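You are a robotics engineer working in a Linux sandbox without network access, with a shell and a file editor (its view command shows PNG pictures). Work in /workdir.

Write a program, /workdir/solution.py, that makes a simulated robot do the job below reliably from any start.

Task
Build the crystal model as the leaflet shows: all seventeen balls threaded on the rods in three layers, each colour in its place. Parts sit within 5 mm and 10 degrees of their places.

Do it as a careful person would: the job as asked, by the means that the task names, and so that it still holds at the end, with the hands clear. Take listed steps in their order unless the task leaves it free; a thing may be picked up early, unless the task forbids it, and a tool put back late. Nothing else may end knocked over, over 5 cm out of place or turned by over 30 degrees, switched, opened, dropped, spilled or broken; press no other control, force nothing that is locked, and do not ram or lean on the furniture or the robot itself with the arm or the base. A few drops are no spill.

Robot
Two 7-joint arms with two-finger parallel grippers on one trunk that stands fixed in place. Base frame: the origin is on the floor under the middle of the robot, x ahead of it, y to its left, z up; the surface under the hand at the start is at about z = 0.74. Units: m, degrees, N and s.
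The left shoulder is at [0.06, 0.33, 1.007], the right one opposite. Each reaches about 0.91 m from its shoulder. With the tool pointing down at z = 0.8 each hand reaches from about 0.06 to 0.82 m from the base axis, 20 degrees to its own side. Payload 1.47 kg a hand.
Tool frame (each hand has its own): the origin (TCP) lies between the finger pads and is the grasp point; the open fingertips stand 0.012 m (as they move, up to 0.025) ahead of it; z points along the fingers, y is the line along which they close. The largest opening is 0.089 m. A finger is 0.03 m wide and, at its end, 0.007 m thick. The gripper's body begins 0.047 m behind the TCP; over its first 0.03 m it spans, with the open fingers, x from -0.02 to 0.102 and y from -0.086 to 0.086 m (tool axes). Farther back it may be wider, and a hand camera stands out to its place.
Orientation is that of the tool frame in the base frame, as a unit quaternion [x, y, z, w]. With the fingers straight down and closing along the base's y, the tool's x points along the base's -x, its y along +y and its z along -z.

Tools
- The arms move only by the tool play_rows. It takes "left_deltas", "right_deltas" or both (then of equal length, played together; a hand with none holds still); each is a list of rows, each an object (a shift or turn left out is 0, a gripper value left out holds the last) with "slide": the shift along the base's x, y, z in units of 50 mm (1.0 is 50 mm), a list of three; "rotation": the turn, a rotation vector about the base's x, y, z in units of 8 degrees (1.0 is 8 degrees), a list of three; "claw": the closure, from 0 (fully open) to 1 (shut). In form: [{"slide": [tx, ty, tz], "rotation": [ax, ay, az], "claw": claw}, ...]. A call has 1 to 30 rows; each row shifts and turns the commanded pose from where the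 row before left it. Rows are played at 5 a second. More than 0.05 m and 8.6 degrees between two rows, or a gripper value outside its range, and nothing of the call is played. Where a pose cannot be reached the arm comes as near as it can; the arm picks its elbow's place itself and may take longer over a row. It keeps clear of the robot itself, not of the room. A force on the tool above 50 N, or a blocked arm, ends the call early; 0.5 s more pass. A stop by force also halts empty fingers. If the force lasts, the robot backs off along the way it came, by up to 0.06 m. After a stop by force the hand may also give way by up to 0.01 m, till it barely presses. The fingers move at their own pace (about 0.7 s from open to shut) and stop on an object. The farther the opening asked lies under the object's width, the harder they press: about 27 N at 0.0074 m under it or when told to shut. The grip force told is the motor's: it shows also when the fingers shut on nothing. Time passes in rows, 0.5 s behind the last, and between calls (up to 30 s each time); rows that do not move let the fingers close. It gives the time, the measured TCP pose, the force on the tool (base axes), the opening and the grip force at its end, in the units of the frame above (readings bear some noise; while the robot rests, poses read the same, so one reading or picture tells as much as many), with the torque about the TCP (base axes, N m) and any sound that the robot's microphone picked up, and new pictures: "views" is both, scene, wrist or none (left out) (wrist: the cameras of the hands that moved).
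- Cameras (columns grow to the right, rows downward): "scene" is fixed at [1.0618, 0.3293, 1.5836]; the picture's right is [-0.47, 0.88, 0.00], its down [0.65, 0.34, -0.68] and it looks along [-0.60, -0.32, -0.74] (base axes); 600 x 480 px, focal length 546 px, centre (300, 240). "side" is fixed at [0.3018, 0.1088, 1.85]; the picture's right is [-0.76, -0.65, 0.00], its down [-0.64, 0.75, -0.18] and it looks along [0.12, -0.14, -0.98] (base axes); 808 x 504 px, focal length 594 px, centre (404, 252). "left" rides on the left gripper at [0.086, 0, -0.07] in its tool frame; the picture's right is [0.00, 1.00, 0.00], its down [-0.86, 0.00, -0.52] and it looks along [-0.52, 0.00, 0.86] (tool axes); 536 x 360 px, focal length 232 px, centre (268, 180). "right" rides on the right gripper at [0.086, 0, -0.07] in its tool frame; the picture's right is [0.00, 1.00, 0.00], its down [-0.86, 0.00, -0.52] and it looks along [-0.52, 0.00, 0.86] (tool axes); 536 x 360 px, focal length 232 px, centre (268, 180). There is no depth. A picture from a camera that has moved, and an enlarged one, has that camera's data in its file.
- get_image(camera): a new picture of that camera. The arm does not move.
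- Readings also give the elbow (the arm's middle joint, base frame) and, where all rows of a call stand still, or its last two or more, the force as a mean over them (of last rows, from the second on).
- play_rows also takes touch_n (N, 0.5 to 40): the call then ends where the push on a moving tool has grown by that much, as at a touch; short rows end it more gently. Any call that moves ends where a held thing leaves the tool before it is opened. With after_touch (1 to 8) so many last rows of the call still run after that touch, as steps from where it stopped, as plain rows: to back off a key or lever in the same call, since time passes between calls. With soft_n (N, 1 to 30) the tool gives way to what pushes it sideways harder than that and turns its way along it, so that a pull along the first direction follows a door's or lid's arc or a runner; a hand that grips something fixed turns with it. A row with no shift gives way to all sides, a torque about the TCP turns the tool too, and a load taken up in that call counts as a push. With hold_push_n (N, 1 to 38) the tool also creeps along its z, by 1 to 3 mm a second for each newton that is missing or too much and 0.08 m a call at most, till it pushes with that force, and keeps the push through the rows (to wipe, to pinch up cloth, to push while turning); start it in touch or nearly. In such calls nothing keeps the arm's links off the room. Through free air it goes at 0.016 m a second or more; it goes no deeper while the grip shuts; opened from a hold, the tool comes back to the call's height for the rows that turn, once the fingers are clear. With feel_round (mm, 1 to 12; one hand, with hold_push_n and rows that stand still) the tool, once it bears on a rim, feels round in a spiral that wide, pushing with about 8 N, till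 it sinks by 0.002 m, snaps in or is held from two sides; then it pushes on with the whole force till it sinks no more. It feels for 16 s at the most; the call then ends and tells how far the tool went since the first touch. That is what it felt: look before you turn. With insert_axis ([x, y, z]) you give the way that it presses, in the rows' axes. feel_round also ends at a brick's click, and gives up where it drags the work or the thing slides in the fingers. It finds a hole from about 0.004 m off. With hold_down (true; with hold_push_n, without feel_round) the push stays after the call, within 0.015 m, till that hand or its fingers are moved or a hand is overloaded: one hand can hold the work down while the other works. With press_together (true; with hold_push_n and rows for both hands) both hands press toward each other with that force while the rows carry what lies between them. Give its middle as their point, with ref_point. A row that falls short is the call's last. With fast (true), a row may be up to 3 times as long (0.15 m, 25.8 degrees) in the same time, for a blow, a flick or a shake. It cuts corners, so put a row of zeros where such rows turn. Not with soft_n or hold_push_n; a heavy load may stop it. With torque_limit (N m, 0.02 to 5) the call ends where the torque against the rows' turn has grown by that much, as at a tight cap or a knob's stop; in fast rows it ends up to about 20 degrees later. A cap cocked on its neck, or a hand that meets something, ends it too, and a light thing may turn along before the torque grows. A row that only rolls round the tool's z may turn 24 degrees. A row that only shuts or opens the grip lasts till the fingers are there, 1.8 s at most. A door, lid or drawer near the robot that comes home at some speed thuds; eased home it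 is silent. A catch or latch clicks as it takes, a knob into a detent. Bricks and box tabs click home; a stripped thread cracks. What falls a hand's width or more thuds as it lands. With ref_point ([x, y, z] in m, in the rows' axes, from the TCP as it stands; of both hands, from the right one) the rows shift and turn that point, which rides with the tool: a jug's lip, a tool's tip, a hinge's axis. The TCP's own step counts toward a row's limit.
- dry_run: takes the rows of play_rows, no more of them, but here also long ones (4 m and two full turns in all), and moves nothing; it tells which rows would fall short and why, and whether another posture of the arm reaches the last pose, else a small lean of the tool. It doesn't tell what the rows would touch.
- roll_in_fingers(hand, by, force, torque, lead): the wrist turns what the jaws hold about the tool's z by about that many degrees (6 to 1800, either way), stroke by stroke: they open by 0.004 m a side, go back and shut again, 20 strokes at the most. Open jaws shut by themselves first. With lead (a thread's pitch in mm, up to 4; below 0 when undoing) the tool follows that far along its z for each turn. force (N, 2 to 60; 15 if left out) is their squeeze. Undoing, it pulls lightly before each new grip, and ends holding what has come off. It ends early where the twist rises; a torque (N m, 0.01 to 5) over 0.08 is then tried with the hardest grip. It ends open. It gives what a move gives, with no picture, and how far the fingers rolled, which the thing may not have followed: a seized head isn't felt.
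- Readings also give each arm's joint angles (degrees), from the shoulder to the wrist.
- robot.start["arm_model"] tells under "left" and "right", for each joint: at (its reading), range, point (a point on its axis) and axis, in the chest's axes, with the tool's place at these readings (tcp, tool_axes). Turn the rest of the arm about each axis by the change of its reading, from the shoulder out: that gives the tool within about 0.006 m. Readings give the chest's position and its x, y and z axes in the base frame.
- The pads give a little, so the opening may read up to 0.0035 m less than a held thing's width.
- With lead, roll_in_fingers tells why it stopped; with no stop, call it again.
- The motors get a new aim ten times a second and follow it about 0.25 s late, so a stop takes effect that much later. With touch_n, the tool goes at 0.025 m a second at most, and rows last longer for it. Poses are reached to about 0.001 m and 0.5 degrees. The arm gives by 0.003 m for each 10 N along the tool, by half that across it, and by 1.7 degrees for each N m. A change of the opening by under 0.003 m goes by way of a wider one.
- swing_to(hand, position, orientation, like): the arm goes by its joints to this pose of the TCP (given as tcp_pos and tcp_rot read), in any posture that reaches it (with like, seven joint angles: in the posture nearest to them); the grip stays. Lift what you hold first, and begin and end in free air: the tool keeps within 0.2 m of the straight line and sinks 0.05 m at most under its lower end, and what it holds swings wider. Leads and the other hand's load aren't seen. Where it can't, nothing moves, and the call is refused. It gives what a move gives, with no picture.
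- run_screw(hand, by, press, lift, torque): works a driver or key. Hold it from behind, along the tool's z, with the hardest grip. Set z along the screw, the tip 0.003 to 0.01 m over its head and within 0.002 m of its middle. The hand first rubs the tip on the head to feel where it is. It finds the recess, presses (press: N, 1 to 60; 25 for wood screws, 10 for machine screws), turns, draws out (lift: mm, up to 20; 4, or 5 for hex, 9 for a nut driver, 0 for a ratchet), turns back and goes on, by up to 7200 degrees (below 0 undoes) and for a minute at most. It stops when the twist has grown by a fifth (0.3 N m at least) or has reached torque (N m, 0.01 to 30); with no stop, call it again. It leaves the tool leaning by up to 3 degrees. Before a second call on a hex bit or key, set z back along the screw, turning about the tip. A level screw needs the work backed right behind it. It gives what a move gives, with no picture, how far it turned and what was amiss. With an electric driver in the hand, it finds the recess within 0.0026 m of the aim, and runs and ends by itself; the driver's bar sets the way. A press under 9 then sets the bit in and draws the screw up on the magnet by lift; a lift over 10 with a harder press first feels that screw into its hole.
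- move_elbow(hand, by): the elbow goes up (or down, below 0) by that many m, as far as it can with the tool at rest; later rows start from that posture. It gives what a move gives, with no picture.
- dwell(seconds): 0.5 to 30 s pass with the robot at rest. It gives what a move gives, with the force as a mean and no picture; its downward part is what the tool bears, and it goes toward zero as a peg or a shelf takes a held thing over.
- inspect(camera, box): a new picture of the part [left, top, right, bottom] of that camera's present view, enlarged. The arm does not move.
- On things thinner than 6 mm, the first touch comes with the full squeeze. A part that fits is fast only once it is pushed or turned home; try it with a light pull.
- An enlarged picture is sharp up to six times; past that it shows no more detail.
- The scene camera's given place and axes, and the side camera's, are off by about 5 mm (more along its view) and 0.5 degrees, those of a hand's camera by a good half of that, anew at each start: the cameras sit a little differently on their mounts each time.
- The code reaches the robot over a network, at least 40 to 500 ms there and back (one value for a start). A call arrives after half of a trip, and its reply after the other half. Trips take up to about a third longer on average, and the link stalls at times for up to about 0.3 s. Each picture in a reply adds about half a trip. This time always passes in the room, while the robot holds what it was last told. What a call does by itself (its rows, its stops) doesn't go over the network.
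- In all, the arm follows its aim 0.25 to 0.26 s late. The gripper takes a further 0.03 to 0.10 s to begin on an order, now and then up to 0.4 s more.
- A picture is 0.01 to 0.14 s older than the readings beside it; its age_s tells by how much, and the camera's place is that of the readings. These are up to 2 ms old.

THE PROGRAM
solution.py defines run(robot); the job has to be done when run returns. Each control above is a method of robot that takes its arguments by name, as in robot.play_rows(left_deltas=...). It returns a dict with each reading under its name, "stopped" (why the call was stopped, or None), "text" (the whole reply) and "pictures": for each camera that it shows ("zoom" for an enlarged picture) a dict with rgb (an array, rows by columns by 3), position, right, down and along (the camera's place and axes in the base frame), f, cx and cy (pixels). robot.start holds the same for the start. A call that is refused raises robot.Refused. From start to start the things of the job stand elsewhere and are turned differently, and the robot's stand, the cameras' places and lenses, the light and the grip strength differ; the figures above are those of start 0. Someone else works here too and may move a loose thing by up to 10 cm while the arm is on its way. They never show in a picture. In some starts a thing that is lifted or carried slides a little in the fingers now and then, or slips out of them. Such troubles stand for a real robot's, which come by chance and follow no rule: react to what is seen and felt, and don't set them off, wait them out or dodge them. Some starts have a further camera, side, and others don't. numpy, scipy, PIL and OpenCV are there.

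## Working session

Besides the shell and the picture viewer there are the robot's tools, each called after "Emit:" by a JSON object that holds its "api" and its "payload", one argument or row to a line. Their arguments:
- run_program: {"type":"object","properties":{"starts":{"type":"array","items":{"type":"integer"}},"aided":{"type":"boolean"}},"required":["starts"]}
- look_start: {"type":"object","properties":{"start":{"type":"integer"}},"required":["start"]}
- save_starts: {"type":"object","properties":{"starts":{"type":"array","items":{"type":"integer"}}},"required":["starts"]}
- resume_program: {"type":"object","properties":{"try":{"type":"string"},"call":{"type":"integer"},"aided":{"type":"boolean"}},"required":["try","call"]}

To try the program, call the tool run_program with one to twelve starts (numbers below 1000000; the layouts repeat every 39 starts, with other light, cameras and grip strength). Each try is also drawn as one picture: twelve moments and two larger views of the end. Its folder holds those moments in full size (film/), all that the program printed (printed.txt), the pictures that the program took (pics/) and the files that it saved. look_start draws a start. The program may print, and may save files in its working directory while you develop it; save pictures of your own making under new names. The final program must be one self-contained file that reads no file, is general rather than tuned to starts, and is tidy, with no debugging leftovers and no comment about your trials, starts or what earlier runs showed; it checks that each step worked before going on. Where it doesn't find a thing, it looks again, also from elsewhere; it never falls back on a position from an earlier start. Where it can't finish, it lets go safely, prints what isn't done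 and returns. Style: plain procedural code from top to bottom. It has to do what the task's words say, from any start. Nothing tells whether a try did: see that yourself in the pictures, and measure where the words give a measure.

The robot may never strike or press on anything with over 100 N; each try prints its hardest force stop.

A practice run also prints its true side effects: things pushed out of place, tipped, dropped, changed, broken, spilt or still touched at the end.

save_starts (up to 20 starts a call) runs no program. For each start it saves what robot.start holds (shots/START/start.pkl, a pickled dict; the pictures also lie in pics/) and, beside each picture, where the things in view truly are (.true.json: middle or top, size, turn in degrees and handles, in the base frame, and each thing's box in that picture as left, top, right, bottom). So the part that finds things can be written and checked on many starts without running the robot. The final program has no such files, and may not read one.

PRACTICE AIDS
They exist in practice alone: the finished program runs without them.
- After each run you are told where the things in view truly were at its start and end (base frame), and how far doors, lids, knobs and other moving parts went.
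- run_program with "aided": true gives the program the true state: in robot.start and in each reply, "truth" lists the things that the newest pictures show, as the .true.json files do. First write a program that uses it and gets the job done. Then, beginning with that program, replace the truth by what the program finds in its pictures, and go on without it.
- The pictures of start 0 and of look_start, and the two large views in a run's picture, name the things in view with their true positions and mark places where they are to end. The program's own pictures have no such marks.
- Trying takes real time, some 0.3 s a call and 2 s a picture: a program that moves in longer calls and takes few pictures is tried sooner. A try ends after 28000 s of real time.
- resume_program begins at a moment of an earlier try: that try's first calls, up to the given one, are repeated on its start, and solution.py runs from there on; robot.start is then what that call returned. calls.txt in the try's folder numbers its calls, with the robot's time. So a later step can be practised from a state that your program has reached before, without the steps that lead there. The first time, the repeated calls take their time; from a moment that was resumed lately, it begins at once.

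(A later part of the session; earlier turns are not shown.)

```bash
cd /workdir; cat dev/p4*.py dev/p5*.py
```

```text
# ---------------------------------------------------------------- looking

def hand_camera(job, hand):
    """Where a hand's camera is now, without a new picture."""
    cam, pose = job.arms[hand].cam, pose_of(job, hand)
    tool = rotation(pose).as_matrix()
    return {**cam, "eye": pose[:3] + tool @ cam["eye"], "axes": tool @ cam["axes"]}


def take_picture(job, name):
    cam = camera(job.robot.get_image(camera=name)["pictures"][name])
    return remounted(cam, job.arms[name].mount) if name in HANDS else cam


def take_close_up(job, hand, place, reach):
    """An enlarged picture of what lies within reach of a place; its camera is not corrected for the mount."""
    cam = remounted(hand_camera(job, hand), job.arms[hand].mount)
    size = np.array(cam["rgb"].shape[1::-1])
    half = size * min(0.5, reach * cam["f"] / ((place - cam["eye"]) @ cam["axes"][:, 2]) / size[1])
    middle = np.clip(project(cam, place), half, size - half)
    box = np.rint([*(middle - half), *(middle + half)]).astype(int).tolist()
    return camera(job.robot.inspect(camera=hand, box=box)["pictures"]["zoom"])


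def view_options(job, hand, place, distance, aim=(0, -0.1), turn=None, steepness=0.7):
    """Poses from which a hand's camera looks down at a place, and their costs.

    Wished for are the distance, the place's spot in the picture (tangents), and a turn from the easy yaw.
    """
    arm = job.arms[hand]
    yaws, pitches, distances = grid(yaws_at(arm, place), np.radians([0, 15, 30, 45]), distance + np.arange(4) * 0.03).T
    sight = arm.cam["axes"] @ unit([*aim, 1])
    poses = poses_holding(pitched(yaws, pitches), arm.cam["eye"] + distances[:, None] * sight, place)
    costs = strain(job, hand, poses) + 0.4 * pitches + 4 * (distances - distance)
    if turn is not None:
        costs += np.abs(yaws - easy_yaw(arm, place) - turn)
    good = (rotation(poses).apply(sight)[:, 2] < -steepness) & (clearance(job, poses, hand_spheres(WIDE), job.balls) > 0.025)
    return poses, np.where(good, costs, np.inf)


def go_to_view(job, hands, place, distance, **wishes):
    """Takes the handiest of these hands to where it sees the place, and gives its name; None if none gets there."""
    options = {hand: view_options(job, hand, place, distance, **wishes) for hand in hands}
    for hand in sorted(hands, key=lambda name: options[name][1].min()):
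        if np.isfinite(options[hand][1].min()):
            make_room_for(job, hand)
            if go_to_best(job, hand, *options[hand], width=WIDE) is not None:
                return hand
    return None


def resting_level(local):
    """The level of a ball's middle where it rests at these places of the kit's frame."""
    on_base = (np.abs(local[..., :2]) < BASE_HALF + 0.003).all(-1)
    on_tray = (np.abs(local[..., :2]) < TRAY_HALF + 0.006).all(-1)
    return HALF_BORE + np.select([on_base, on_tray], [0, TRAY_LEVEL], TABLE_LEVEL)


def resting_place(job, cam, point):
    """Where a ball that is seen in the direction of this point rests: on the base, the tray or the table."""
    for level in (0, TRAY_LEVEL, TABLE_LEVEL):
        place = at_height(cam, point, job.kit[2] + level + HALF_BORE)
        if resting_level(to_frame(job.kit, place)) >= level + HALF_BORE:
            break
    return place


def note_balls(job, cam, around=None, reach=0.6):
    """Enters the loose balls that a picture shows around a place in the job's list, and gives their entries."""
    middle = np.zeros(2) if around is None else to_frame(job.kit, around)[:2]
    rows, columns = (np.arange(max(at - reach, low), min(at + reach, high), 0.003) for at, (low, high) in zip(middle, BENCH))
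    local = grid(rows, columns, [0]).reshape(len(rows), len(columns), 3)
    local[..., 2] = resting_level(local)
    places = from_frame(job.kit, local)
    allowed = (leaflet_gap(job, places) > 0.008) & (np.linalg.norm(local[..., :2], axis=-1) > PITCH + 0.015)
    seen = []
    for point, colour, sure in spot_balls(cam, places, allowed):
        place = resting_place(job, cam, point)
        doubt = 0.025 * np.linalg.norm(place - cam["eye"])
        if sure < (0.3 if colour == "white" else 0.25):
            continue
        ball = min(job.balls, key=lambda known: np.linalg.norm(known.middle - place), default=None)
        if ball is None or np.linalg.norm(ball.middle - place) > 0.03:
            ball = Ball(place, colour)
            job.balls.append(ball)
        if doubt < ball.doubt or np.linalg.norm(ball.middle - place) > doubt + ball.doubt:
            ball.middle, ball.colour, ball.doubt = place, colour, doubt
        ball.sure = max(ball.sure, sure)
        seen.append(ball)
    return seen


def look_at_ball(job, hand, ball):
    """Finds a ball under the hand anew, with its bore and its neighbours. False if it isn't there."""
    cam = take_picture(job, hand)
    ball.doubt = np.inf
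    if ball not in note_balls(job, cam, ball.middle, 0.15):
        job.balls.remove(ball)
        return False
    bore, plainness = find_bore(cam, ball.middle)
    if plainness < 0.7:
        cam = remounted(take_close_up(job, hand, ball.middle, 1.6 * RADIUS), job.arms[hand].mount)
        ball.middle = resting_place(job, cam, fit_ball(cam, ball.middle, 0.15, 0.06)[0])
        bore, plainness = find_bore(cam, ball.middle)
    facing = unit(cam["eye"] - ball.middle)
    if plainness > 0.55:
        ball.bore, ball.blind = bore, ()
    elif ball.bore is None or abs(facing @ ball.bore) > 0.45:
        ball.bore, ball.blind = None, (*ball.blind, facing)
    return True


def look_in_hand(job, hand, offset):
    """The held ball's middle and bore in the tool frame, and its colour; None if the hand is empty."""
    if opening(job, hand) < HOLDING:
        return None
    arm, pose = job.arms[hand], pose_of(job, hand)
    cam = take_close_up(job, hand, pose[:3] + rotation(pose).apply(offset), 1.6 * RADIUS)
    cam = remounted({**cam, "eye": arm.cam["eye"], "axes": arm.cam["axes"]}, arm.mount)
    middle, share = fit_ball(cam, offset, 0.35, 0.1)
    bore, plainness = find_bore(cam, middle, shaded=(0, 1, 0))
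    return SimpleNamespace(offset=middle if share > 0.25 else offset, colour=ball_colour(cam, middle),
                           bore=-np.sign(bore[2]) * bore if share > 0.25 and plainness > 0.55 else None)


def survey_kit(job):
    """Finds the rods exactly, and how each hand's camera sits on its mount, from looks at the dots from all round."""
    sightings = []
    for hand in sorted(HANDS, key=lambda name: HANDS[name] * job.kit[1]):
        way = np.sign(pose_of(job, hand)[5] - easy_yaw(job.arms[hand], job.kit))
        for turn, distance, aim in ((2.2, 0.4, (0, -0.1)), (1.3, 0.26, (0.3, -0.25)), (0.3, 0.4, (-0.3, 0)),
                                    (-0.5, 0.26, (0, 0.1)), (-1.3, 0.4, (0.3, -0.4)), (-2.2, 0.26, (-0.3, -0.1))):
            if not go_to_view(job, [hand], job.kit[:3], distance, aim=aim, turn=way * turn):
                continue
            known = bool(sightings)
            cam = take_close_up(job, hand, job.kit[:3], 0.07 if known else 0.12)
            frame, score = match_base(remounted(cam, job.arms[hand].mount), job.kit,
                                      *((0.018, 0.07) if known else (0.039, np.pi)))
            dots = fit_dots(remounted(cam, job.arms[hand].mount), frame)
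            if score > 0.4 and len(dots) >= 4:
                sightings.append((hand, cam, dots))
                job.kit, mounts, miss = fit_mounts(sightings, frame)
                for name, mount in mounts.items():
                    job.arms[name].mount = mount
    return all(sum(name == hand for name, _, _ in sightings) >= 3 for hand in HANDS) and miss < 1


def survey_leaflet(job):
    """Finds where the leaflet stands, so that the hands keep clear of it."""
    for aside, turn in ((0, None), (0.08, 1.5), (-0.08, -1.5), (0, 0)):
        place = from_frame(job.leaflet, [0.07, aside, 0.11])
        hand = go_to_view(job, HANDS, place, 0.38, aim=(0, -0.2), turn=turn, steepness=0.5)
        if hand:
            cam = take_picture(job, hand)
            frame, score = match_leaflet([cam], job.kit)
            if score > 0.45:
                job.leaflet = frame
                note_balls(job, cam)
                return True
    return False


def search(job, colour):
    """Looks over the bench till a loose ball of this colour shows: from afar, then closer by and from other sides."""
    def found():
        return any(ball.colour == colour for ball in job.balls)

    for name in job.fixed_cameras:
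        note_balls(job, take_picture(job, name))
    for distance, turn, rows, columns in ((0.33, None, (-0.17, 0.1), (-0.4, -0.14, 0.14, 0.4)),
                                          (0.25, 0.0, (-0.3, -0.05, 0.16), steps(0.44, 0.22))):
        for x, y in sorted(grid(rows, columns).tolist(), key=lambda place: place[1]):
            if found():
                return
            place = from_frame(job.kit, [x, y, TABLE_LEVEL])
            hand = go_to_view(job, HANDS, place, distance, turn=turn)
            if hand:
                note_balls(job, take_picture(job, hand), place, 0.35)
    if not found():
        raise Stuck(f"no loose {colour} ball is to be seen")


# ---------------------------------------------------------------- planning

def grip_offsets(pitches, depths):
    """Where a ball's middle is to lie in the tool frame: near the fingertips, and toward their lower corners."""
    return np.column_stack([np.clip(-0.011 * pitches, -0.006, 0.006), 0 * pitches, FINGERTIP - depths])


def upright_attitudes(yaws, bore):
    """For each yaw, the lean that stands a bore of the tool frame upright."""
    tipped = rotation(np.column_stack([np.zeros((len(yaws), 5)), yaws])).apply(bore)
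    leans = np.cross(tipped, UP) / np.sinc(np.arccos(tipped[:, 2:].clip(-1, 1)) / np.pi)
    return np.column_stack([leans[:, :2], yaws])


def thread_options(job, hand, rod, offset, bore, yaws=None):
    """Poses that hold a ball upright on a rod's tip, how far the fingers let it sink from each, and their costs."""
    arm, place = job.arms[hand], from_frame(job.kit, rod) + (ROD_LENGTH + HALF_BORE) * UP
    poses = poses_holding(upright_attitudes(yaws_at(arm, place) if yaws is None else yaws, bore), offset, place)
    insertions = np.minimum(clearance(job, poses, hand_spheres(2 * RADIUS, LET_GO), []) - 0.001, FULL_INSERTION)
    costs = strain(job, hand, shifted(poses, OVER_ROD * UP)) + 80 * np.maximum(0.009 - insertions, 0)
    return poses, insertions, np.where((insertions > LEAST_INSERTION) & (-bore[2] > 0.75), costs, np.inf)


def thread_costs(job, rod):
    """For each hand, what it costs to thread a ball that is held at each pitch and depth."""
    tables = {}
    for hand in HANDS:
        tables[hand] = np.full((len(GRIP_PITCHES), len(GRIP_DEPTHS)), np.inf)
        for row, column in np.ndindex(tables[hand].shape):
            pitch = GRIP_PITCHES[row]
            if -0.3 < pitch < 0.6:
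                offset = grip_offsets(np.array([pitch]), GRIP_DEPTHS[column])[0]
                _, insertions, costs = thread_options(job, hand, rod, offset, np.array([np.sin(pitch), 0, -np.cos(pitch)]))
                tables[hand][row, column] = np.where(insertions > LEAST_INSERTION + 0.001, costs, np.inf).min()
        tables[hand] -= 0.5 * job.arms[hand].parked
    return tables


def grasp_options(job, hand, ball, table):
    """Poses in which a hand can take a ball, the ball's middle in the tool frame at each, and their costs.

    The table tells what threading then costs; a ball that is held unfit for that has to be put down once more.
    """
    arm = job.arms[hand]
    yaws, pitches, column = grid(yaws_at(arm, ball.middle), GRIP_PITCHES, range(len(GRIP_DEPTHS))).T
    column = column.astype(int)
    depths = np.take(GRIP_DEPTHS, column)
    offsets = grip_offsets(pitches, depths)
    poses = poses_holding(pitched(yaws, pitches), offsets, ball.middle)
    costs = strain(job, hand, shifted(poses, HOVER * UP)) + 0.7 * np.abs(pitches) + 50 * (max(GRIP_DEPTHS) - depths)
    if ball.bore is None:
        sights = unit(rotation(poses).apply(arm.cam["eye"] - offsets) + HOVER * UP)
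        costs += 3 + sum(8 * np.maximum(sights @ blind - 0.7, 0) for blind in ball.blind)
    else:
        bores = rotation(poses).inv().apply(ball.bore)
        bores *= -np.sign(bores[:, 2:])
        pitch, roll = np.arctan2(bores[:, 0], -bores[:, 2]), np.abs(np.arcsin(bores[:, 1]))
        direct = table[np.abs(pitch[:, None] - GRIP_PITCHES).argmin(1), column] + np.where(roll < 0.2, 3 * roll, np.inf)
        left_over = np.hypot(np.maximum(np.abs(pitch - 0.1) - 0.6, 0), np.maximum(roll - 0.1, 0))
        costs += np.minimum(direct, 2.5 + 3 * left_over)
    near = np.isfinite(costs)
    if near.any():
        gaps = clearance(job, poses[near], hand_spheres(AROUND_BALL), [other for other in job.balls if other is not ball])
        costs[near] += np.where(gaps > -0.004, 3 * np.maximum(1 - gaps / 0.005, 0) ** 2 + 8 * (gaps < 0), np.inf)
    return poses, offsets, costs + 0.5 * len(ball.tried_by) + ball.tried_by.count(hand) + 2 * max(0.6 - ball.sure, 0)


def choose_ball(job, balls, tables):
    """The ball that is easiest to take, the hand for it, and what that costs."""
    def nearness(ball):
        return min(np.linalg.norm(ball.middle - pose_of(job, hand)[:3]) + job.arms[hand].parked for hand in HANDS)

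    best = None, None, np.inf
    for ball in sorted(balls, key=nearness):
        for hand in HANDS:
            cost = grasp_options(job, hand, ball, tables[hand])[2].min()
            if cost < best[2]:
                best = ball, hand, cost
        if best[2] < 0.9:
            break
    return best


def free_places(job, hand):
    """Flat places on and before the tray where a hand may put a ball down for the hand nearest the rods, best first."""
    local = np.vstack([grid([-0.0375, 0.0375], [-0.24, -0.17, 0.17, 0.24], [0]), grid([-0.17, -0.22], steps(0.35, 0.05), [0])])
    local[:, 2] = resting_level(local)
    places = from_frame(job.kit, local)
    room = np.min([np.linalg.norm(places - ball.middle, axis=1) for ball in job.balls] + [np.full(len(places), 0.12)], axis=0)
    shoulder = min((arm.points[0, :2] for arm in job.arms.values()), key=lambda point: np.linalg.norm(point - job.kit[:2]))
    costs = (2 * np.abs(np.linalg.norm(places[:, :2] - shoulder, axis=1) - 0.48) - 12 * room
             + 0.5 * np.linalg.norm(places - pose_of(job, hand)[:3], axis=1)
             + 4 * np.maximum(np.linalg.norm(places[:, :2] - job.arms[hand].points[0, :2], axis=1) - 0.58, 0))
    return [places[index] for index in np.argsort(costs) if room[index] > 0.06]


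# ---------------------------------------------------------------- handling

def pick_up(job, hand, ball, table):
    """Looks at a ball closely, takes it and lifts it. Gives how it lies in the hand, or None if it wasn't taken."""
    make_room_for(job, hand)
    ball.tried_by += (hand,)
    for looks in range(5):
        poses, offsets, costs = grasp_options(job, hand, ball, table)
        now = pose_of(job, hand)
        same = (np.linalg.norm(poses[:, 3:] - now[3:], axis=1) < 0.1) & (looks > 0)
        move = plan_move(job, hand, shifted(poses, HOVER * UP), costs - 0.4 * same, AROUND_BALL, then_down=HOVER)
        if move is None:
            return None
        best, grasp = move.index, poses[move.index]
        off = np.linalg.norm(grasp[:2] - now[:2]) if same[best] else np.inf
        if (off > 0.005 or move.swing) and not make_move(job, hand, move):
            return None
        if off < 0.03:
            break
        if not look_at_ball(job, hand, ball):
            return None
    else:
        return None
    if not (glide(job, hand, shifted(grasp, 0.01 * UP), 0.025, touch_n=5) and glide(job, hand, grasp, 0.02, touch_n=5)):
        glide(job, hand, shifted(grasp, HOVER * UP))
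        return None
    settle(job, hand, grasp, 0.0008)
    set_fingers(job, hand, SQUEEZE)
    if not HOLDING < opening(job, hand) < 2 * RADIUS + 0.003:
        set_fingers(job, hand, AROUND_BALL)
        rise(job, hand, HOVER)
        return None
    job.balls.remove(ball)
    rise(job, hand, HOVER)
    held = look_in_hand(job, hand, offsets[best])
    if held:
        held.foreseen_bore = None if ball.bore is None else rotation(grasp).inv().apply(ball.bore)
    return held


def put_down(job, hand, held):
    """Sets the held ball down on a free place, with its bore as nearly upright as the hand can lean."""
    arm = job.arms[hand]
    bore = held.foreseen_bore if held.bore is None else held.bore
    for place in free_places(job, hand)[:6]:
        upright = upright_attitudes(yaws_at(arm, place), -UP if bore is None else -np.sign(bore[2]) * bore)
        tilt = np.linalg.norm(upright[0, :2])
        leans = np.unique(np.minimum(tilt, np.radians([0, 10, 20, 28, 35, 45])))
        attitudes = np.vstack([upright * [lean / (tilt + 1e-9), lean / (tilt + 1e-9), 1] for lean in leans])
        poses = poses_holding(attitudes, held.offset, place)
        costs = strain(job, hand, shifted(poses, HOVER * UP)) + 5 * (tilt - np.linalg.norm(poses[:, 3:5], axis=1))
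        costs[clearance(job, poses, hand_spheres(2 * RADIUS, LET_GO), job.balls) < 0.0015] = np.inf
        best = go_to_best(job, hand, shifted(poses, HOVER * UP), costs, load=held.offset, then_down=HOVER)
        if opening(job, hand) < HOLDING:
            return
        if best is None:
            continue
        if not glide(job, hand, shifted(poses[best], 0.008 * UP), 0.025, touch_n=5):
            job.balls.append(Ball(place, None))
            glide(job, hand, shifted(poses[best], HOVER * UP))
            continue
        glide(job, hand, shifted(poses[best], -0.004 * UP), 0.006, touch_n=3)
        pose = pose_of(job, hand)
        set_fingers(job, hand, LET_GO)
        rise(job, hand, HOVER)
        job.balls.append(Ball(pose[:3] + rotation(pose).apply(held.offset), held.colour, sure=1.0,
                              bore=None if bore is None else rotation(pose).apply(bore)))
        return
    raise Stuck("there is no free place to put a ball down")


def thread(job, hand, rod, held):
    """Carries the held ball over a rod and lets it go once the rod is well in its bore. False if it wasn't."""
    poses, _, costs = thread_options(job, hand, rod, held.offset, held.bore)
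    best = go_to_best(job, hand, shifted(poses, OVER_ROD * UP), costs, load=held.offset, then_down=2 * OVER_ROD)
    if best is None:
        return False
    yaw = poses[best, 5:]
    for shift in [(0, 0), (0, 0), *(0.0015 * circle(5))]:
        seen = look_in_hand(job, hand, held.offset)
        if seen is None:
            return False
        held.offset, held.bore = seen.offset, seen.bore
        if held.bore is None:
            return False
        (tip,), (insertion,), (cost,) = thread_options(job, hand, rod, held.offset, held.bore, yaw)
        if np.isinf(cost):
            return False
        tip = shifted(tip, [*shift, 0])
        if np.linalg.norm((pose_of(job, hand) - tip) * [1, 1, 0, 0.1, 0.1, 0]) > 0.005:
            glide(job, hand, shifted(tip, OVER_ROD * UP))
        if glide(job, hand, shifted(tip, 0.003 * UP), 0.02, touch_n=5):
            settle(job, hand, shifted(tip, 0.002 * UP), 0.0006)
            glide(job, hand, shifted(tip, -insertion * UP), 0.01, touch_n=6)
            if tip[2] - pose_of(job, hand)[2] > 0.004 and opening(job, hand) > HOLDING:
                set_fingers(job, hand, LET_GO)
                rise(job, hand, HOVER)
                return True
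        rise(job, hand, tip[2] + OVER_ROD - pose_of(job, hand)[2], speed=0.05)
    return False


def is_seated(job, hand, step):
    rod, colour, level = step
    cam = remounted(take_close_up(job, hand, job.kit[:3] + 0.06 * UP, 0.1), job.arms[hand].mount)
    return True


def place_ball(job, step):
    """One attempt at a step of the leaflet: fetches a ball of its colour and threads it, or gets it ready for that."""
    rod, colour, _ = step
    if not any(ball.colour == colour for ball in job.balls):
        search(job, colour)
    tables = thread_costs(job, rod)
    wanted = [ball for ball in job.balls if ball.colour == colour]
    ball, hand, cost = choose_ball(job, wanted, tables)
    if cost > 8:
        in_the_way = [other for other in job.balls if other.colour != colour
                      and any(np.linalg.norm(other.middle - one.middle) < 0.065 for one in wanted)]
        ball, hand, cost = min((ball, hand, cost), choose_ball(job, in_the_way, tables), key=lambda choice: choice[2])
    if ball is None:
        job.balls = [other for other in job.balls if other.colour != colour]
        return False
    held = pick_up(job, hand, ball, tables[hand])
    if held is None:
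        return False
    if held.colour == colour and held.bore is not None and thread(job, hand, rod, held):
        return is_seated(job, hand, step)
    if opening(job, hand) > HOLDING:
        put_down(job, hand, held)
    return False


def find_kit(job):
    cams = [camera(picture) for picture in job.robot.start["pictures"].values()]
    place, score = spot_base(cams)
    job.kit = np.append(place, 0)
    job.leaflet, score = match_leaflet(cams, job.kit)
    job.leaflet[0] -= 0.03
    if not survey_kit(job):
        raise Stuck("the rods were not found")
    if not survey_leaflet(job):
        raise Stuck("the leaflet was not found")
    for name in job.fixed_cameras:
        note_balls(job, take_picture(job, name))


def run(robot):
    start = robot.start
    job = SimpleNamespace(robot=robot, reading=start, arms={hand: describe_arm(start, hand) for hand in HANDS},
                          fixed_cameras=[name for name in start["pictures"] if name not in HANDS],
                          kit=None, leaflet=None, balls=[], built=[])
    try:
        find_kit(job)
        for step in STEPS:
            if not any(place_ball(job, step) for _ in range(12)):
                raise Stuck("a ball could not be threaded")
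            job.built.append(step)
    except (Stuck, robot.Refused) as trouble:
        print(f"Not done: {len(STEPS) - len(job.built)} balls are not in place, because {trouble}.")
    for hand in HANDS:
        park(job, hand)
```

```bash
cd /workdir; cat dev/trace.py; cat dev/fake.py; cat dev/fakes.sh; cat tmp/t3.py; cat dev/calib.py; cat dev/boreset.py; cat dev/hdr.py; ls tmp runs
```

```text
# ---------------------------------------------------------------- practice only
import pickle as _pickle
_J = {"n": 0, "rec": [], "log": None}
def _r(v, n=4):
    return None if v is None else np.round(np.asarray(v, float), n).tolist()
def _p(pose):
    return _r(pose[:3]) + _r(np.degrees(pose[3:]), 0)
def _say(*a):
    text = " ".join(str(x) for x in a).replace("np.float64", "").replace("np.float32", "").replace(
        "the force on the tool changed by as much as was asked; the commanded pose now lies on the row's line, as far along as the tool got", "TOUCH")
    print("%6.1f p%d" % (_J["job"].reading.get("time", 0) if "job" in _J else 0, _J["n"]), text, file=_J["log"], flush=True)
def _wrap(name, after=None, before=None):
    f = globals()[name]
    def g(*a, **k):
        if a and isinstance(a[0], SimpleNamespace) and hasattr(a[0], "robot"):
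            _J["job"] = a[0]
        if before: before(*a, **k)
        out = f(*a, **k)
        if after: after(out, *a, **k)
        return out
    globals()[name] = g
def _ball(b):
    return None if b is None else (b.colour, _r(b.middle), _r(b.bore, 2), round(b.sure, 2), len(b.tried_by))
def _geo(cam):
    return {k: v for k, v in cam.items() if k != "rgb"}
def _keep(kind, *values):
    _J["rec"].append((kind, _J["n"], *values))
def _count(f):
    def g(**k):
        _J["n"] += 1
        return f(**k)
    return g
class _Robot:
    def __init__(self, robot):
        self._robot = robot
    def __getattr__(self, name):
        value = getattr(self._robot, name)
        return _count(value) if name in ("get_image", "inspect") else value
_run = run
def run(robot):
    real = type(robot).__name__ != "Fake"
    _J["log"] = open("log.txt", "w") if real else None
    try:
        _run(_Robot(robot) if real else robot)
    finally:
        if real:
            _pickle.dump(_J["rec"], open("rec.pkl", "wb"))
            _J["log"].close()
            log = open("log.txt").read()
            print({key: log.count(key) for key in ("=== step", "threaded True", "threaded False", "put down", "look False", "SEARCH", "left the tool", "STOP", "FAILED", "seated False")})
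_wrap("place_ball", before=lambda job, step: _say("=== step", len(job.built), step[1], _r(step[0][:2], 3), "known", len(job.balls)))
_wrap("choose_ball", lambda o, job, *a: _say("choose", _ball(o[0]), o[1], round(o[2], 2)))
_wrap("plan_move", lambda o, job, hand, poses, costs, *a, **k: _say("  plan", hand, "FAILED" if o is None else (_p(poses[o.index]), round(costs[o.index], 2)), "best", round(np.min(costs), 2)))
_wrap("make_move", lambda o, job, hand, move: _say("  went", hand, "" if o else "FAILED", "at", _r(pose_of(job, hand)[:3]), "q", _r(job.reading[hand + "_joint angles"], 0)))
_wrap("elbow_swing", lambda o, job, hand, poses: (o is None or len(o)) and _say("    swing", None if o is None else len(o), _p(poses[-1]), _r(job.reading[hand + "_joint angles"], 0)))
_wrap("look_at_ball", lambda o, job, hand, ball: _say("  look", o, _ball(ball)))
_wrap("look_in_hand", lambda o, job, hand, offset: (_keep("hand", hand, offset, o and dict(vars(o))), _say("  in hand", o and (o.colour, _r(o.offset * 1000, 1), _r(o.bore, 2)), "was", _r(offset * 1000, 1), "w", opening(job, hand))))
_wrap("put_down", before=lambda job, hand, held: _say("put down"))
_wrap("search", before=lambda job, colour: _say("SEARCH", colour))
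_wrap("thread", lambda o, job, *a: _say("threaded", o))
_wrap("is_seated", lambda o, job, hand, step: (_keep("seat", hand, len(job.built), job.kit, job.arms[hand].mount), _say("seated", o)))
_wrap("match_base", lambda o, *a: _say("  base", _r(o[0]), round(o[1], 2)))
_wrap("fit_mounts", lambda o, sightings, frame: (_keep("mounts", [(h, _geo(c), d) for h, c, d in sightings], o), _say("  kit", len(sightings[-1][2]), _r(o[0]), {h: _r(m * 1000, 1) for h, m in o[1].items()}, round(o[2], 2))))
_wrap("match_leaflet", lambda o, *a: _say("  leaflet", _r(o[0], 3), round(o[1], 2)))
_wrap("note_balls", lambda o, job, cam, *a: a or _say("  noted", len(o), "known", {c: sum(b.colour == c for b in job.balls) for c in ("blue", "orange", "white")}))
_wrap("play", lambda o, job, hand, poses, *a, **k: o or _say("    STOP", hand, job.reading["stopped"], "at", _p(pose_of(job, hand)), "aim", _p(poses[-1]), "F", job.reading[hand + "_ft_force"], "w", opening(job, hand)))
_wrap("set_fingers", before=lambda job, hand, width: _say("    fingers", width, "at", _r(pose_of(job, hand)[:3]), "F", job.reading[hand + "_ft_force"]))
_wrap("find_bore", lambda o, cam, middle, **k: _keep("bore", _geo(cam), middle, o))
_wrap("fit_ball", lambda o, cam, guess, *a: _keep("ball", _geo(cam), guess, a, o) if a != (0.12, 0.05) else None)
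"""Kinematic stand-in for the robot: tests the planning only."""
exec(open('/workdir/dev/lib.py').read())
import collections
WORLD=np.load('/workdir/tmp/world.npy')
class Fake:
    class Refused(Exception): pass
    def __init__(s,i,seed=0):
        s.start=start(i); s.r={k:v for k,v in s.start.items() if k not in('pictures','arm_model')}
        s.arms={h:describe_arm(s.start,h) for h in HANDS}
        s.q={h:np.radians(s.start[h+'_joint angles']) for h in HANDS}
        s.cmd={h:list(links(s.arms[h],s.q[h])[2:]) for h in HANDS}
        s.w={h:WIDE for h in HANDS}; s.held={h:None for h in HANDS}; s.t=0; s.n=collections.Counter(); s.notes=[]
        w=WORLD[i%39]; rng=np.random.default_rng(seed+i)
        s.world=SimpleNamespace(kit=w[:4].copy(),leaflet=w[4:8].copy(),built=[])
        s.balls=[]
        for t in truth(i):
            a=np.radians(t.get('tilt',0)); z=rng.uniform(0,6.28)
            s.balls.append(Ball(np.array(t['centre'],float),t['name'].split()[0],bore=np.array([np.sin(a)*np.cos(z),np.sin(a)*np.sin(z),np.cos(a)])))
        s.balls.append(Ball(w[8:11].copy(),'white',bore=UP))
        if i%39 in (12,21): s.balls[-1].middle[:2]={12:(0.42,-0.405),21:(0.68,-0.31)}[i%39]
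        for b in s.balls: b.middle[2]=w[2]+resting_level(to_frame(w[:4],b.middle))
        P=np.array([b.middle for b in s.balls])
        for _ in range(40):
            if leaflet_gap(s.world,P).min()<0.0195: s.world.leaflet[0]+=0.001
        s.mingap=1; s.wall=1; s.apart=1
    def read(s,stopped=None):
        for h in HANDS:
            p,a,tcp,tool=links(s.arms[h],s.q[h])
            s.r.update({h+'_tcp_pos':tcp.round(4).tolist(),h+'_tcp_rot':Rotation.from_matrix(tool).as_quat().tolist(),h+'_joint angles':np.degrees(s.q[h]).tolist(),h+'_gripper_width':s.w[h]})
        return {**s.r,'stopped':stopped,'time':s.t}
    def track(s,h):
        arm=s.arms[h]
        for _ in range(6):
            p,a,tcp,tool=links(arm,s.q[h]); e=np.append(s.cmd[h][0]-tcp,cv2.Rodrigues(s.cmd[h][1]@tool.T)[0])
            if np.linalg.norm(e)<1e-4: break
            J=np.vstack([np.cross(a,tcp-p).T,a.T]); s.q[h]=(s.q[h]+J.T@np.linalg.solve(J@J.T+1e-5*np.eye(6),e)).clip(*arm.range.T)
        if np.linalg.norm(e)>0.004: s.notes.append(('short',h,round(np.linalg.norm(e),3)))
        if h=='right' and s.t>4: s.wall=min(s.wall,p[3,1]-0.138-(s.world.kit[1]-0.62))
        o='left' if h=='right' else 'right'; po=links(s.arms[o],s.q[o])
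        d=np.linalg.norm(np.vstack([p[3:],tcp])[:,None]-np.vstack([po[0][3:],po[2]]),axis=2).min(); s.apart=min(s.apart,d)
        s.read(); job=SimpleNamespace(arms=s.arms,reading=s.r); pose=pose_of(job,h)
        g=clearance(s.world,pose[None],hand_spheres(s.w[h]),[b for b in s.balls if np.linalg.norm(b.middle-tcp)>0.06 or s.w[h]>0.051])[0]
        if g<0: s.notes.append(('hit',h,round(g,4),tcp.round(3).tolist()))
        s.mingap=min(s.mingap,g); s.qmax=np.maximum(getattr(s,'qmax',0),np.abs(s.q[h]))
    def play_rows(s,left_deltas=None,right_deltas=None,touch_n=None,**k):
        h='left' if left_deltas else 'right'; rows=left_deltas or right_deltas; s.n['calls']+=1; s.t+=0.8
        assert len(rows)<=30
        for r in rows:
            d=np.array(r.get('slide',[0,0,0]))*0.05; w=np.radians(np.array(r.get('rotation',[0,0,0]))*8.)
            assert np.linalg.norm(d)<=0.05 and np.linalg.norm(w)<np.radians(8.6),(d,w)
            s.cmd[h]=[s.cmd[h][0]+d,cv2.Rodrigues(w)[0]@s.cmd[h][1]]; s.t+=0.2
            if 'claw' in r: s.claw(h,(1-r['claw'])*WIDE)
            s.track(h)
        return s.read()
    def claw(s,h,w):
        _,_,tcp,tool=links(s.arms[h],s.q[h])
        if w<0.039 and s.held[h] is None:
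            b=min(s.balls,key=lambda b:np.linalg.norm(b.middle-tcp))
            if np.linalg.norm(b.middle-tcp)<0.022:
                s.balls.remove(b); s.held[h]=(b,(b.middle-tcp)@tool,b.bore@tool); s.n['grips']+=1; s.n['deep%d'%round(1000*(FINGERTIP-s.held[h][1][2]))]+=1
        if w>0.041 and s.held[h]:
            b,o,a=s.held[h]; s.held[h]=None; b.middle=tcp+tool@o; b.bore=tool@a
            if b.middle[2]>0.86:
                step=STEPS[len(s.world.built)]; assert step[1]==b.colour and np.linalg.norm((from_frame(s.world.kit,step[0])-b.middle)[:2])<0.001 and abs(b.bore[2])>0.999
                s.world.built.append(step); s.n[h]+=1
            else:
                if abs(b.bore[2])>0.97: b.bore=UP
                b.middle[2]=s.world.kit[2]+resting_level(to_frame(s.world.kit,b.middle)); s.balls.append(b)
        s.w[h]=0.0395 if s.held[h] else w
    def swing_to(s,hand,position,orientation,like):
        s.n['swings']+=1; s.t+=1.5; s.q[hand]=np.radians(like); s.track(hand); return s.read()
def fake_look(job,hand,ball):
    r=job.robot; r.n['looks']+=1; r.t+=2
    b=min(r.balls,key=lambda b:np.linalg.norm(b.middle-ball.middle)); ball.middle=b.middle.copy(); ball.sure=1
    f=unit(hand_camera(job,hand)['eye']-b.middle)
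    if abs(f@b.bore)>0.36: ball.bore,ball.blind=b.bore,()
    elif ball.bore is None or abs(f@ball.bore)>0.45: ball.bore,ball.blind=None,(*ball.blind,f)
    return True
def fake_hand(job,hand,offset):
    r=job.robot; r.t+=2; b,o,a=r.held[hand]
    return SimpleNamespace(offset=o,colour=b.colour,bore=-np.sign(a[2])*a if abs(unit(job.arms[hand].cam['eye']-o)@a)>0.38 else None)
def fake_close(job,hand,place,reach):
    job.robot.t+=2; c=hand_camera(job,hand); c['f']*=4; return c
def fake_dots(cam,frame): return [(rod,project(cam,from_frame(CUR.world.kit,rod))) for rod in BLUE_RODS]
_fm=fit_mounts
def fake_mounts(sightings,frame):
    CUR.sight=sightings; return CUR.world.kit.copy(),{h:np.zeros(6) for h in HANDS},0
def fake_note(job,cam,*a):
    if not job.balls and not job.built: job.balls=[Ball(b.middle.copy(),b.colour,sure=1) for b in job.robot.balls]
    return []
_ml=match_leaflet
look_at_ball=fake_look; look_in_hand=fake_hand; take_close_up=fake_close; fit_dots=fake_dots; fit_mounts=fake_mounts; note_balls=fake_note
match_base=lambda cam,g,*a:(g,1); take_picture=lambda job,n:hand_camera(job,n) if n in HANDS else None
def match_leaflet(cams,kit):
    if len(cams)==1:
        P=from_frame(CUR.world.leaflet,LEAFLET_PATCHES[:,1:2]*[np.sin(LEAFLET_LEAN),0,np.cos(LEAFLET_LEAN)]+LEAFLET_PATCHES[:,:1]*[0,1,0])
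        CUR.leafpix=project(cams[0],P).round().astype(int).tolist()
    return CUR.world.leaflet.copy(),1
is_seated=lambda *a:True
def calib_error(r):
    """spread of the ball-minus-rod error per unit noise"""
    rng=np.random.default_rng(0); out=[]
    for k in range(6):
        S=[(h,c,[(rod,project(c,from_frame(r.world.kit,rod)+sh+rng.normal(0,1e-4,3))) for rod,_ in d]) for h,c,d in r.sight for sh in [rng.normal(0,1.5e-4,3)]]
        kit,m,_=_fm(S,r.world.kit); o=np.array([0,0,0.012])
        out.append(np.r_[kit[:3]-r.world.kit[:3],[np.linalg.norm((lambda c,c0:c['eye']+c['axes']@((o-c0['eye'])@c0['axes'])-o)(remounted(r.arms[h].cam,m[h]),r.arms[h].cam)) for h in HANDS]])
    return (np.sqrt((np.array(out)**2).mean(0))*1000).round(2)
if __name__=='__main__':
    if sys.argv[1]=='-v': sys.argv.pop(1); exec(open('/workdir/dev/trace.py').read())
    for i in map(int,sys.argv[1:]):
        CUR=r=Fake(i); t=time.time(); run(r)
        print(i,'built',len(r.world.built),'t',round(r.t),'cpu',round(time.time()-t),'grips',r.n['grips'],'looks',r.n['looks'],'sw',r.n['swings'],'d8',r.n['deep8'],'gap %.4f wall %.3f apart %.2f'%(r.mingap,r.wall,r.apart),np.degrees(r.qmax[[2,4]]).round(),'short',sum(n[0]=='short' for n in r.notes),flush=True)
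#!/bin/bash
cd /workdir; A=(); B=(); k=0
for s in "$@"; do if (( k++ % 2 )); then B+=($s); else A+=($s); fi; done
python3 dev/fake.py ${A[@]} > tmp/f0.txt 2>&1 & python3 dev/fake.py ${B[@]} > tmp/f1.txt 2>&1; wait; cat tmp/f0.txt tmp/f1.txt | sort -n
exec(open('/workdir/dev/calib.py').read().split("if __name__")[0])
def edge_field(rgb, blur):
    right, down = (cv2.Sobel(rgb, cv2.CV_32F, *order, scale=0.125) for order in ((1, 0), (0, 1)))
    field = np.dstack([(right ** 2 - down ** 2).sum(2), 2 * (right * down).sum(2), (right ** 2 + down ** 2).sum(2)])
    return cv2.GaussianBlur(field, (0, 0), blur)
def fb2(cam, middle, shaded=(0, 0, 0)):
    image = np.sqrt(cam["rgb"] + 8) * 20
    image -= cv2.GaussianBlur(image, (0, 0), 2.5)
    facing = unit(cam["eye"] - middle)
    horizon = RADIUS / np.linalg.norm(cam["eye"] - middle)
    best, scores = facing, []
    for reach, step, blur, floor in ((1.3, 0.03, 1.2, 2), (0.1, 0.006, 0.5, K)):
        field = edge_field(image, blur)
        field = field[..., :2] / (field[..., 2:] + floor * (np.median(field[..., 2]) + 0.01))
        g=grid(steps(reach,step),steps(reach,step))
        angle = np.linalg.norm(g, axis=1, keepdims=True)
        axes = np.cos(angle) * best + np.sinc(angle / np.pi) * g @ np.array(across(best))
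        axes = axes[(axes @ facing > horizon + 0.2) & (np.abs(axes @ shaded) < 0.7)]
        spokes = circle(24) @ np.stack(across(axes), 1)
        score = total = 0
        for (radius, level, full), shown in zip(BORE_EDGES, (np.ones(spokes.shape[:2]), (axes[:, None] - spokes) @ facing > horizon)):
            px=project(cam, middle + level * axes[:, None] + radius * spokes)
            t=((np.roll(px,1,1)-np.roll(px,-1,1))@[1,1j])**2
            score = score - (((sample(field,px)@[1,1j])*t.conj()/np.abs(t)).real*shown).sum(1)
            total = total + shown.sum(1)
        best=axes[np.argmax(score/total)]; scores.append((score/total).max())
    return best, scores[0]
HP,K,FL=map(float,sys.argv[1:4])

R=[];ims=[];lab=[]
for f,m in pickle.load(open('/workdir/tmp/bz.pkl','rb')):
    c=camera(loadpic(f)); sh=c['axes'][:,0] if np.linalg.norm(m-c['eye'])<0.135 else np.zeros(3)
    b1,p1=find_bore(c,m,sh)
    b2,p2=fb2(c,m,sh); d=np.degrees(np.arccos(min(1,b1@b2)))
    R.append((p1,p2,d))
    if d>2.1 and p1>0.6:
        im=cv2.resize(((cv2.imread(f)/255.)**0.5*255).astype(np.uint8),None,fx=2,fy=2,interpolation=cv2.INTER_CUBIC)
        for b,col in ((b1,(0,0,255)),(b2,(0,255,0))):
            for r,l,_ in BORE_EDGES:
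                for x,y in project(c,m+l*b+r*circle(16)@np.array(across(b))): cv2.circle(im,(int(2*x+1),int(2*y+1)),1,col,-1)
        x,y=(2*project(c,m+0.0195*b1)).astype(int); im=cv2.copyMakeBorder(im,90,90,90,90,0); ims.append(im[y:y+180,x:x+180]); lab.append('%.1f'%d)
mont(ims[:21],7,'/workdir/tmp/%s.png'%sys.argv[4],1,lab)
A=np.array(R); print(np.sort(A[:,1])[:24].round(2), np.percentile(A[A[:,0]>0.6,2],[50,90,99,100]))
exec(open('/workdir/dev/lib.py').read())
import re,os
def logof(run):
    f=f'/workdir/runs/{run}/log.txt'
    return open(f if os.path.exists(f) else f'/workdir/runs/{run}/printed.txt').read()
def pics(run): return [f for f in sorted(glob.glob(f'/workdir/runs/{run}/pics/*.png'),key=lambda f:int(os.path.basename(f).split('_')[0])) if not os.path.basename(f).startswith('000')]
def sightings(run):
    hand=None; S=[]; P=pics(run); k=0
    for l in logof(run).splitlines():
        m=re.search(r'(?:went|go) (left|right)',l)
        if m: hand=m[1]
        m=re.search(r'  base \[(.*?)\]',l)
        if m:
            cam=camera(loadpic(P[k])); k+=1
            fr=np.array(eval(m[1])); fr,_=match_base(cam,fr,0.015,0.07); d=fit_dots(cam,fr)
            S.append((hand,{k:v for k,v in cam.items() if k!='rgb'},d,fr))
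    return S
if __name__=='__main__':
    D={r:sightings(r) for r in sys.argv[1:]}; pickle.dump(D,open('/workdir/tmp/sight.pkl','wb'))
exec(open('/workdir/dev/calib.py').read().split("if __name__")[0])
def ballzooms(run):
    out=[]
    for f in pics(run)[12:]:
        if 'zoom' not in f: continue
        j=json.load(open(f[:-4]+'.json'))
        if j['f']<450: continue
        cam=camera(loadpic(f)); z=RADIUS*cam['f']*1.6/180
        if z>0.22: continue
        g=cam['eye']+cam['axes']@np.append((np.array([267.5,179.5])-cam['centre'])/cam['f'],1)*z
        m,sh=fit_ball(cam,g,0.35,0.1)
        if sh>0.45: out.append((f,m))
    return out
if __name__=='__main__':
    pickle.dump(sum([ballzooms(r) for r in sys.argv[1:]],[]),open('/workdir/tmp/bz.pkl','wb'))
import cv2, numpy as np, json, glob, pickle, sys, time
from scipy.optimize import least_squares
from scipy.spatial.transform import Rotation
sys.path.insert(0,'/workdir/dev')
from mont import mont
from truth import truth
RADIUS=0.02; MOUTH=0.005
def loadpic(f):
    p={k:(np.array(v) if isinstance(v,list) else v) for k,v in json.load(open(f[:-4]+'.json')).items()}
    p['rgb']=cv2.imread(f)[...,::-1].copy(); return p
def start(s): return pickle.load(open(f'/workdir/shots/{s}/start.pkl','rb'))
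BORE_EDGES=((0.0046,0.01946,0.12),(0.003,0.0179,0.2))
runs:
002_start1
004_start0
005_start0
006_start0
007_start0
008_start31
008_start33
009_start0
010_start44
010_start49
010_start53
010_start59
010_start64
010_start70

tmp:
a.png
b.png
bases.npy
br.pkl
bz.pkl
cal0.npy
f0.txt
f1.txt
g.py
log.txt
o1.txt
o2.txt
prof
rough.npy
sight.pkl
t.py
t0.png
t1.py
t10.py
t12.png
t2.py
t24.png
t3.py
t36.png
t4.py
t5.py
t6.py
t7.py
t8.py
t9.py
v10.txt
v18.txt
v20.txt
v27.txt
v5.txt
world.npy
```

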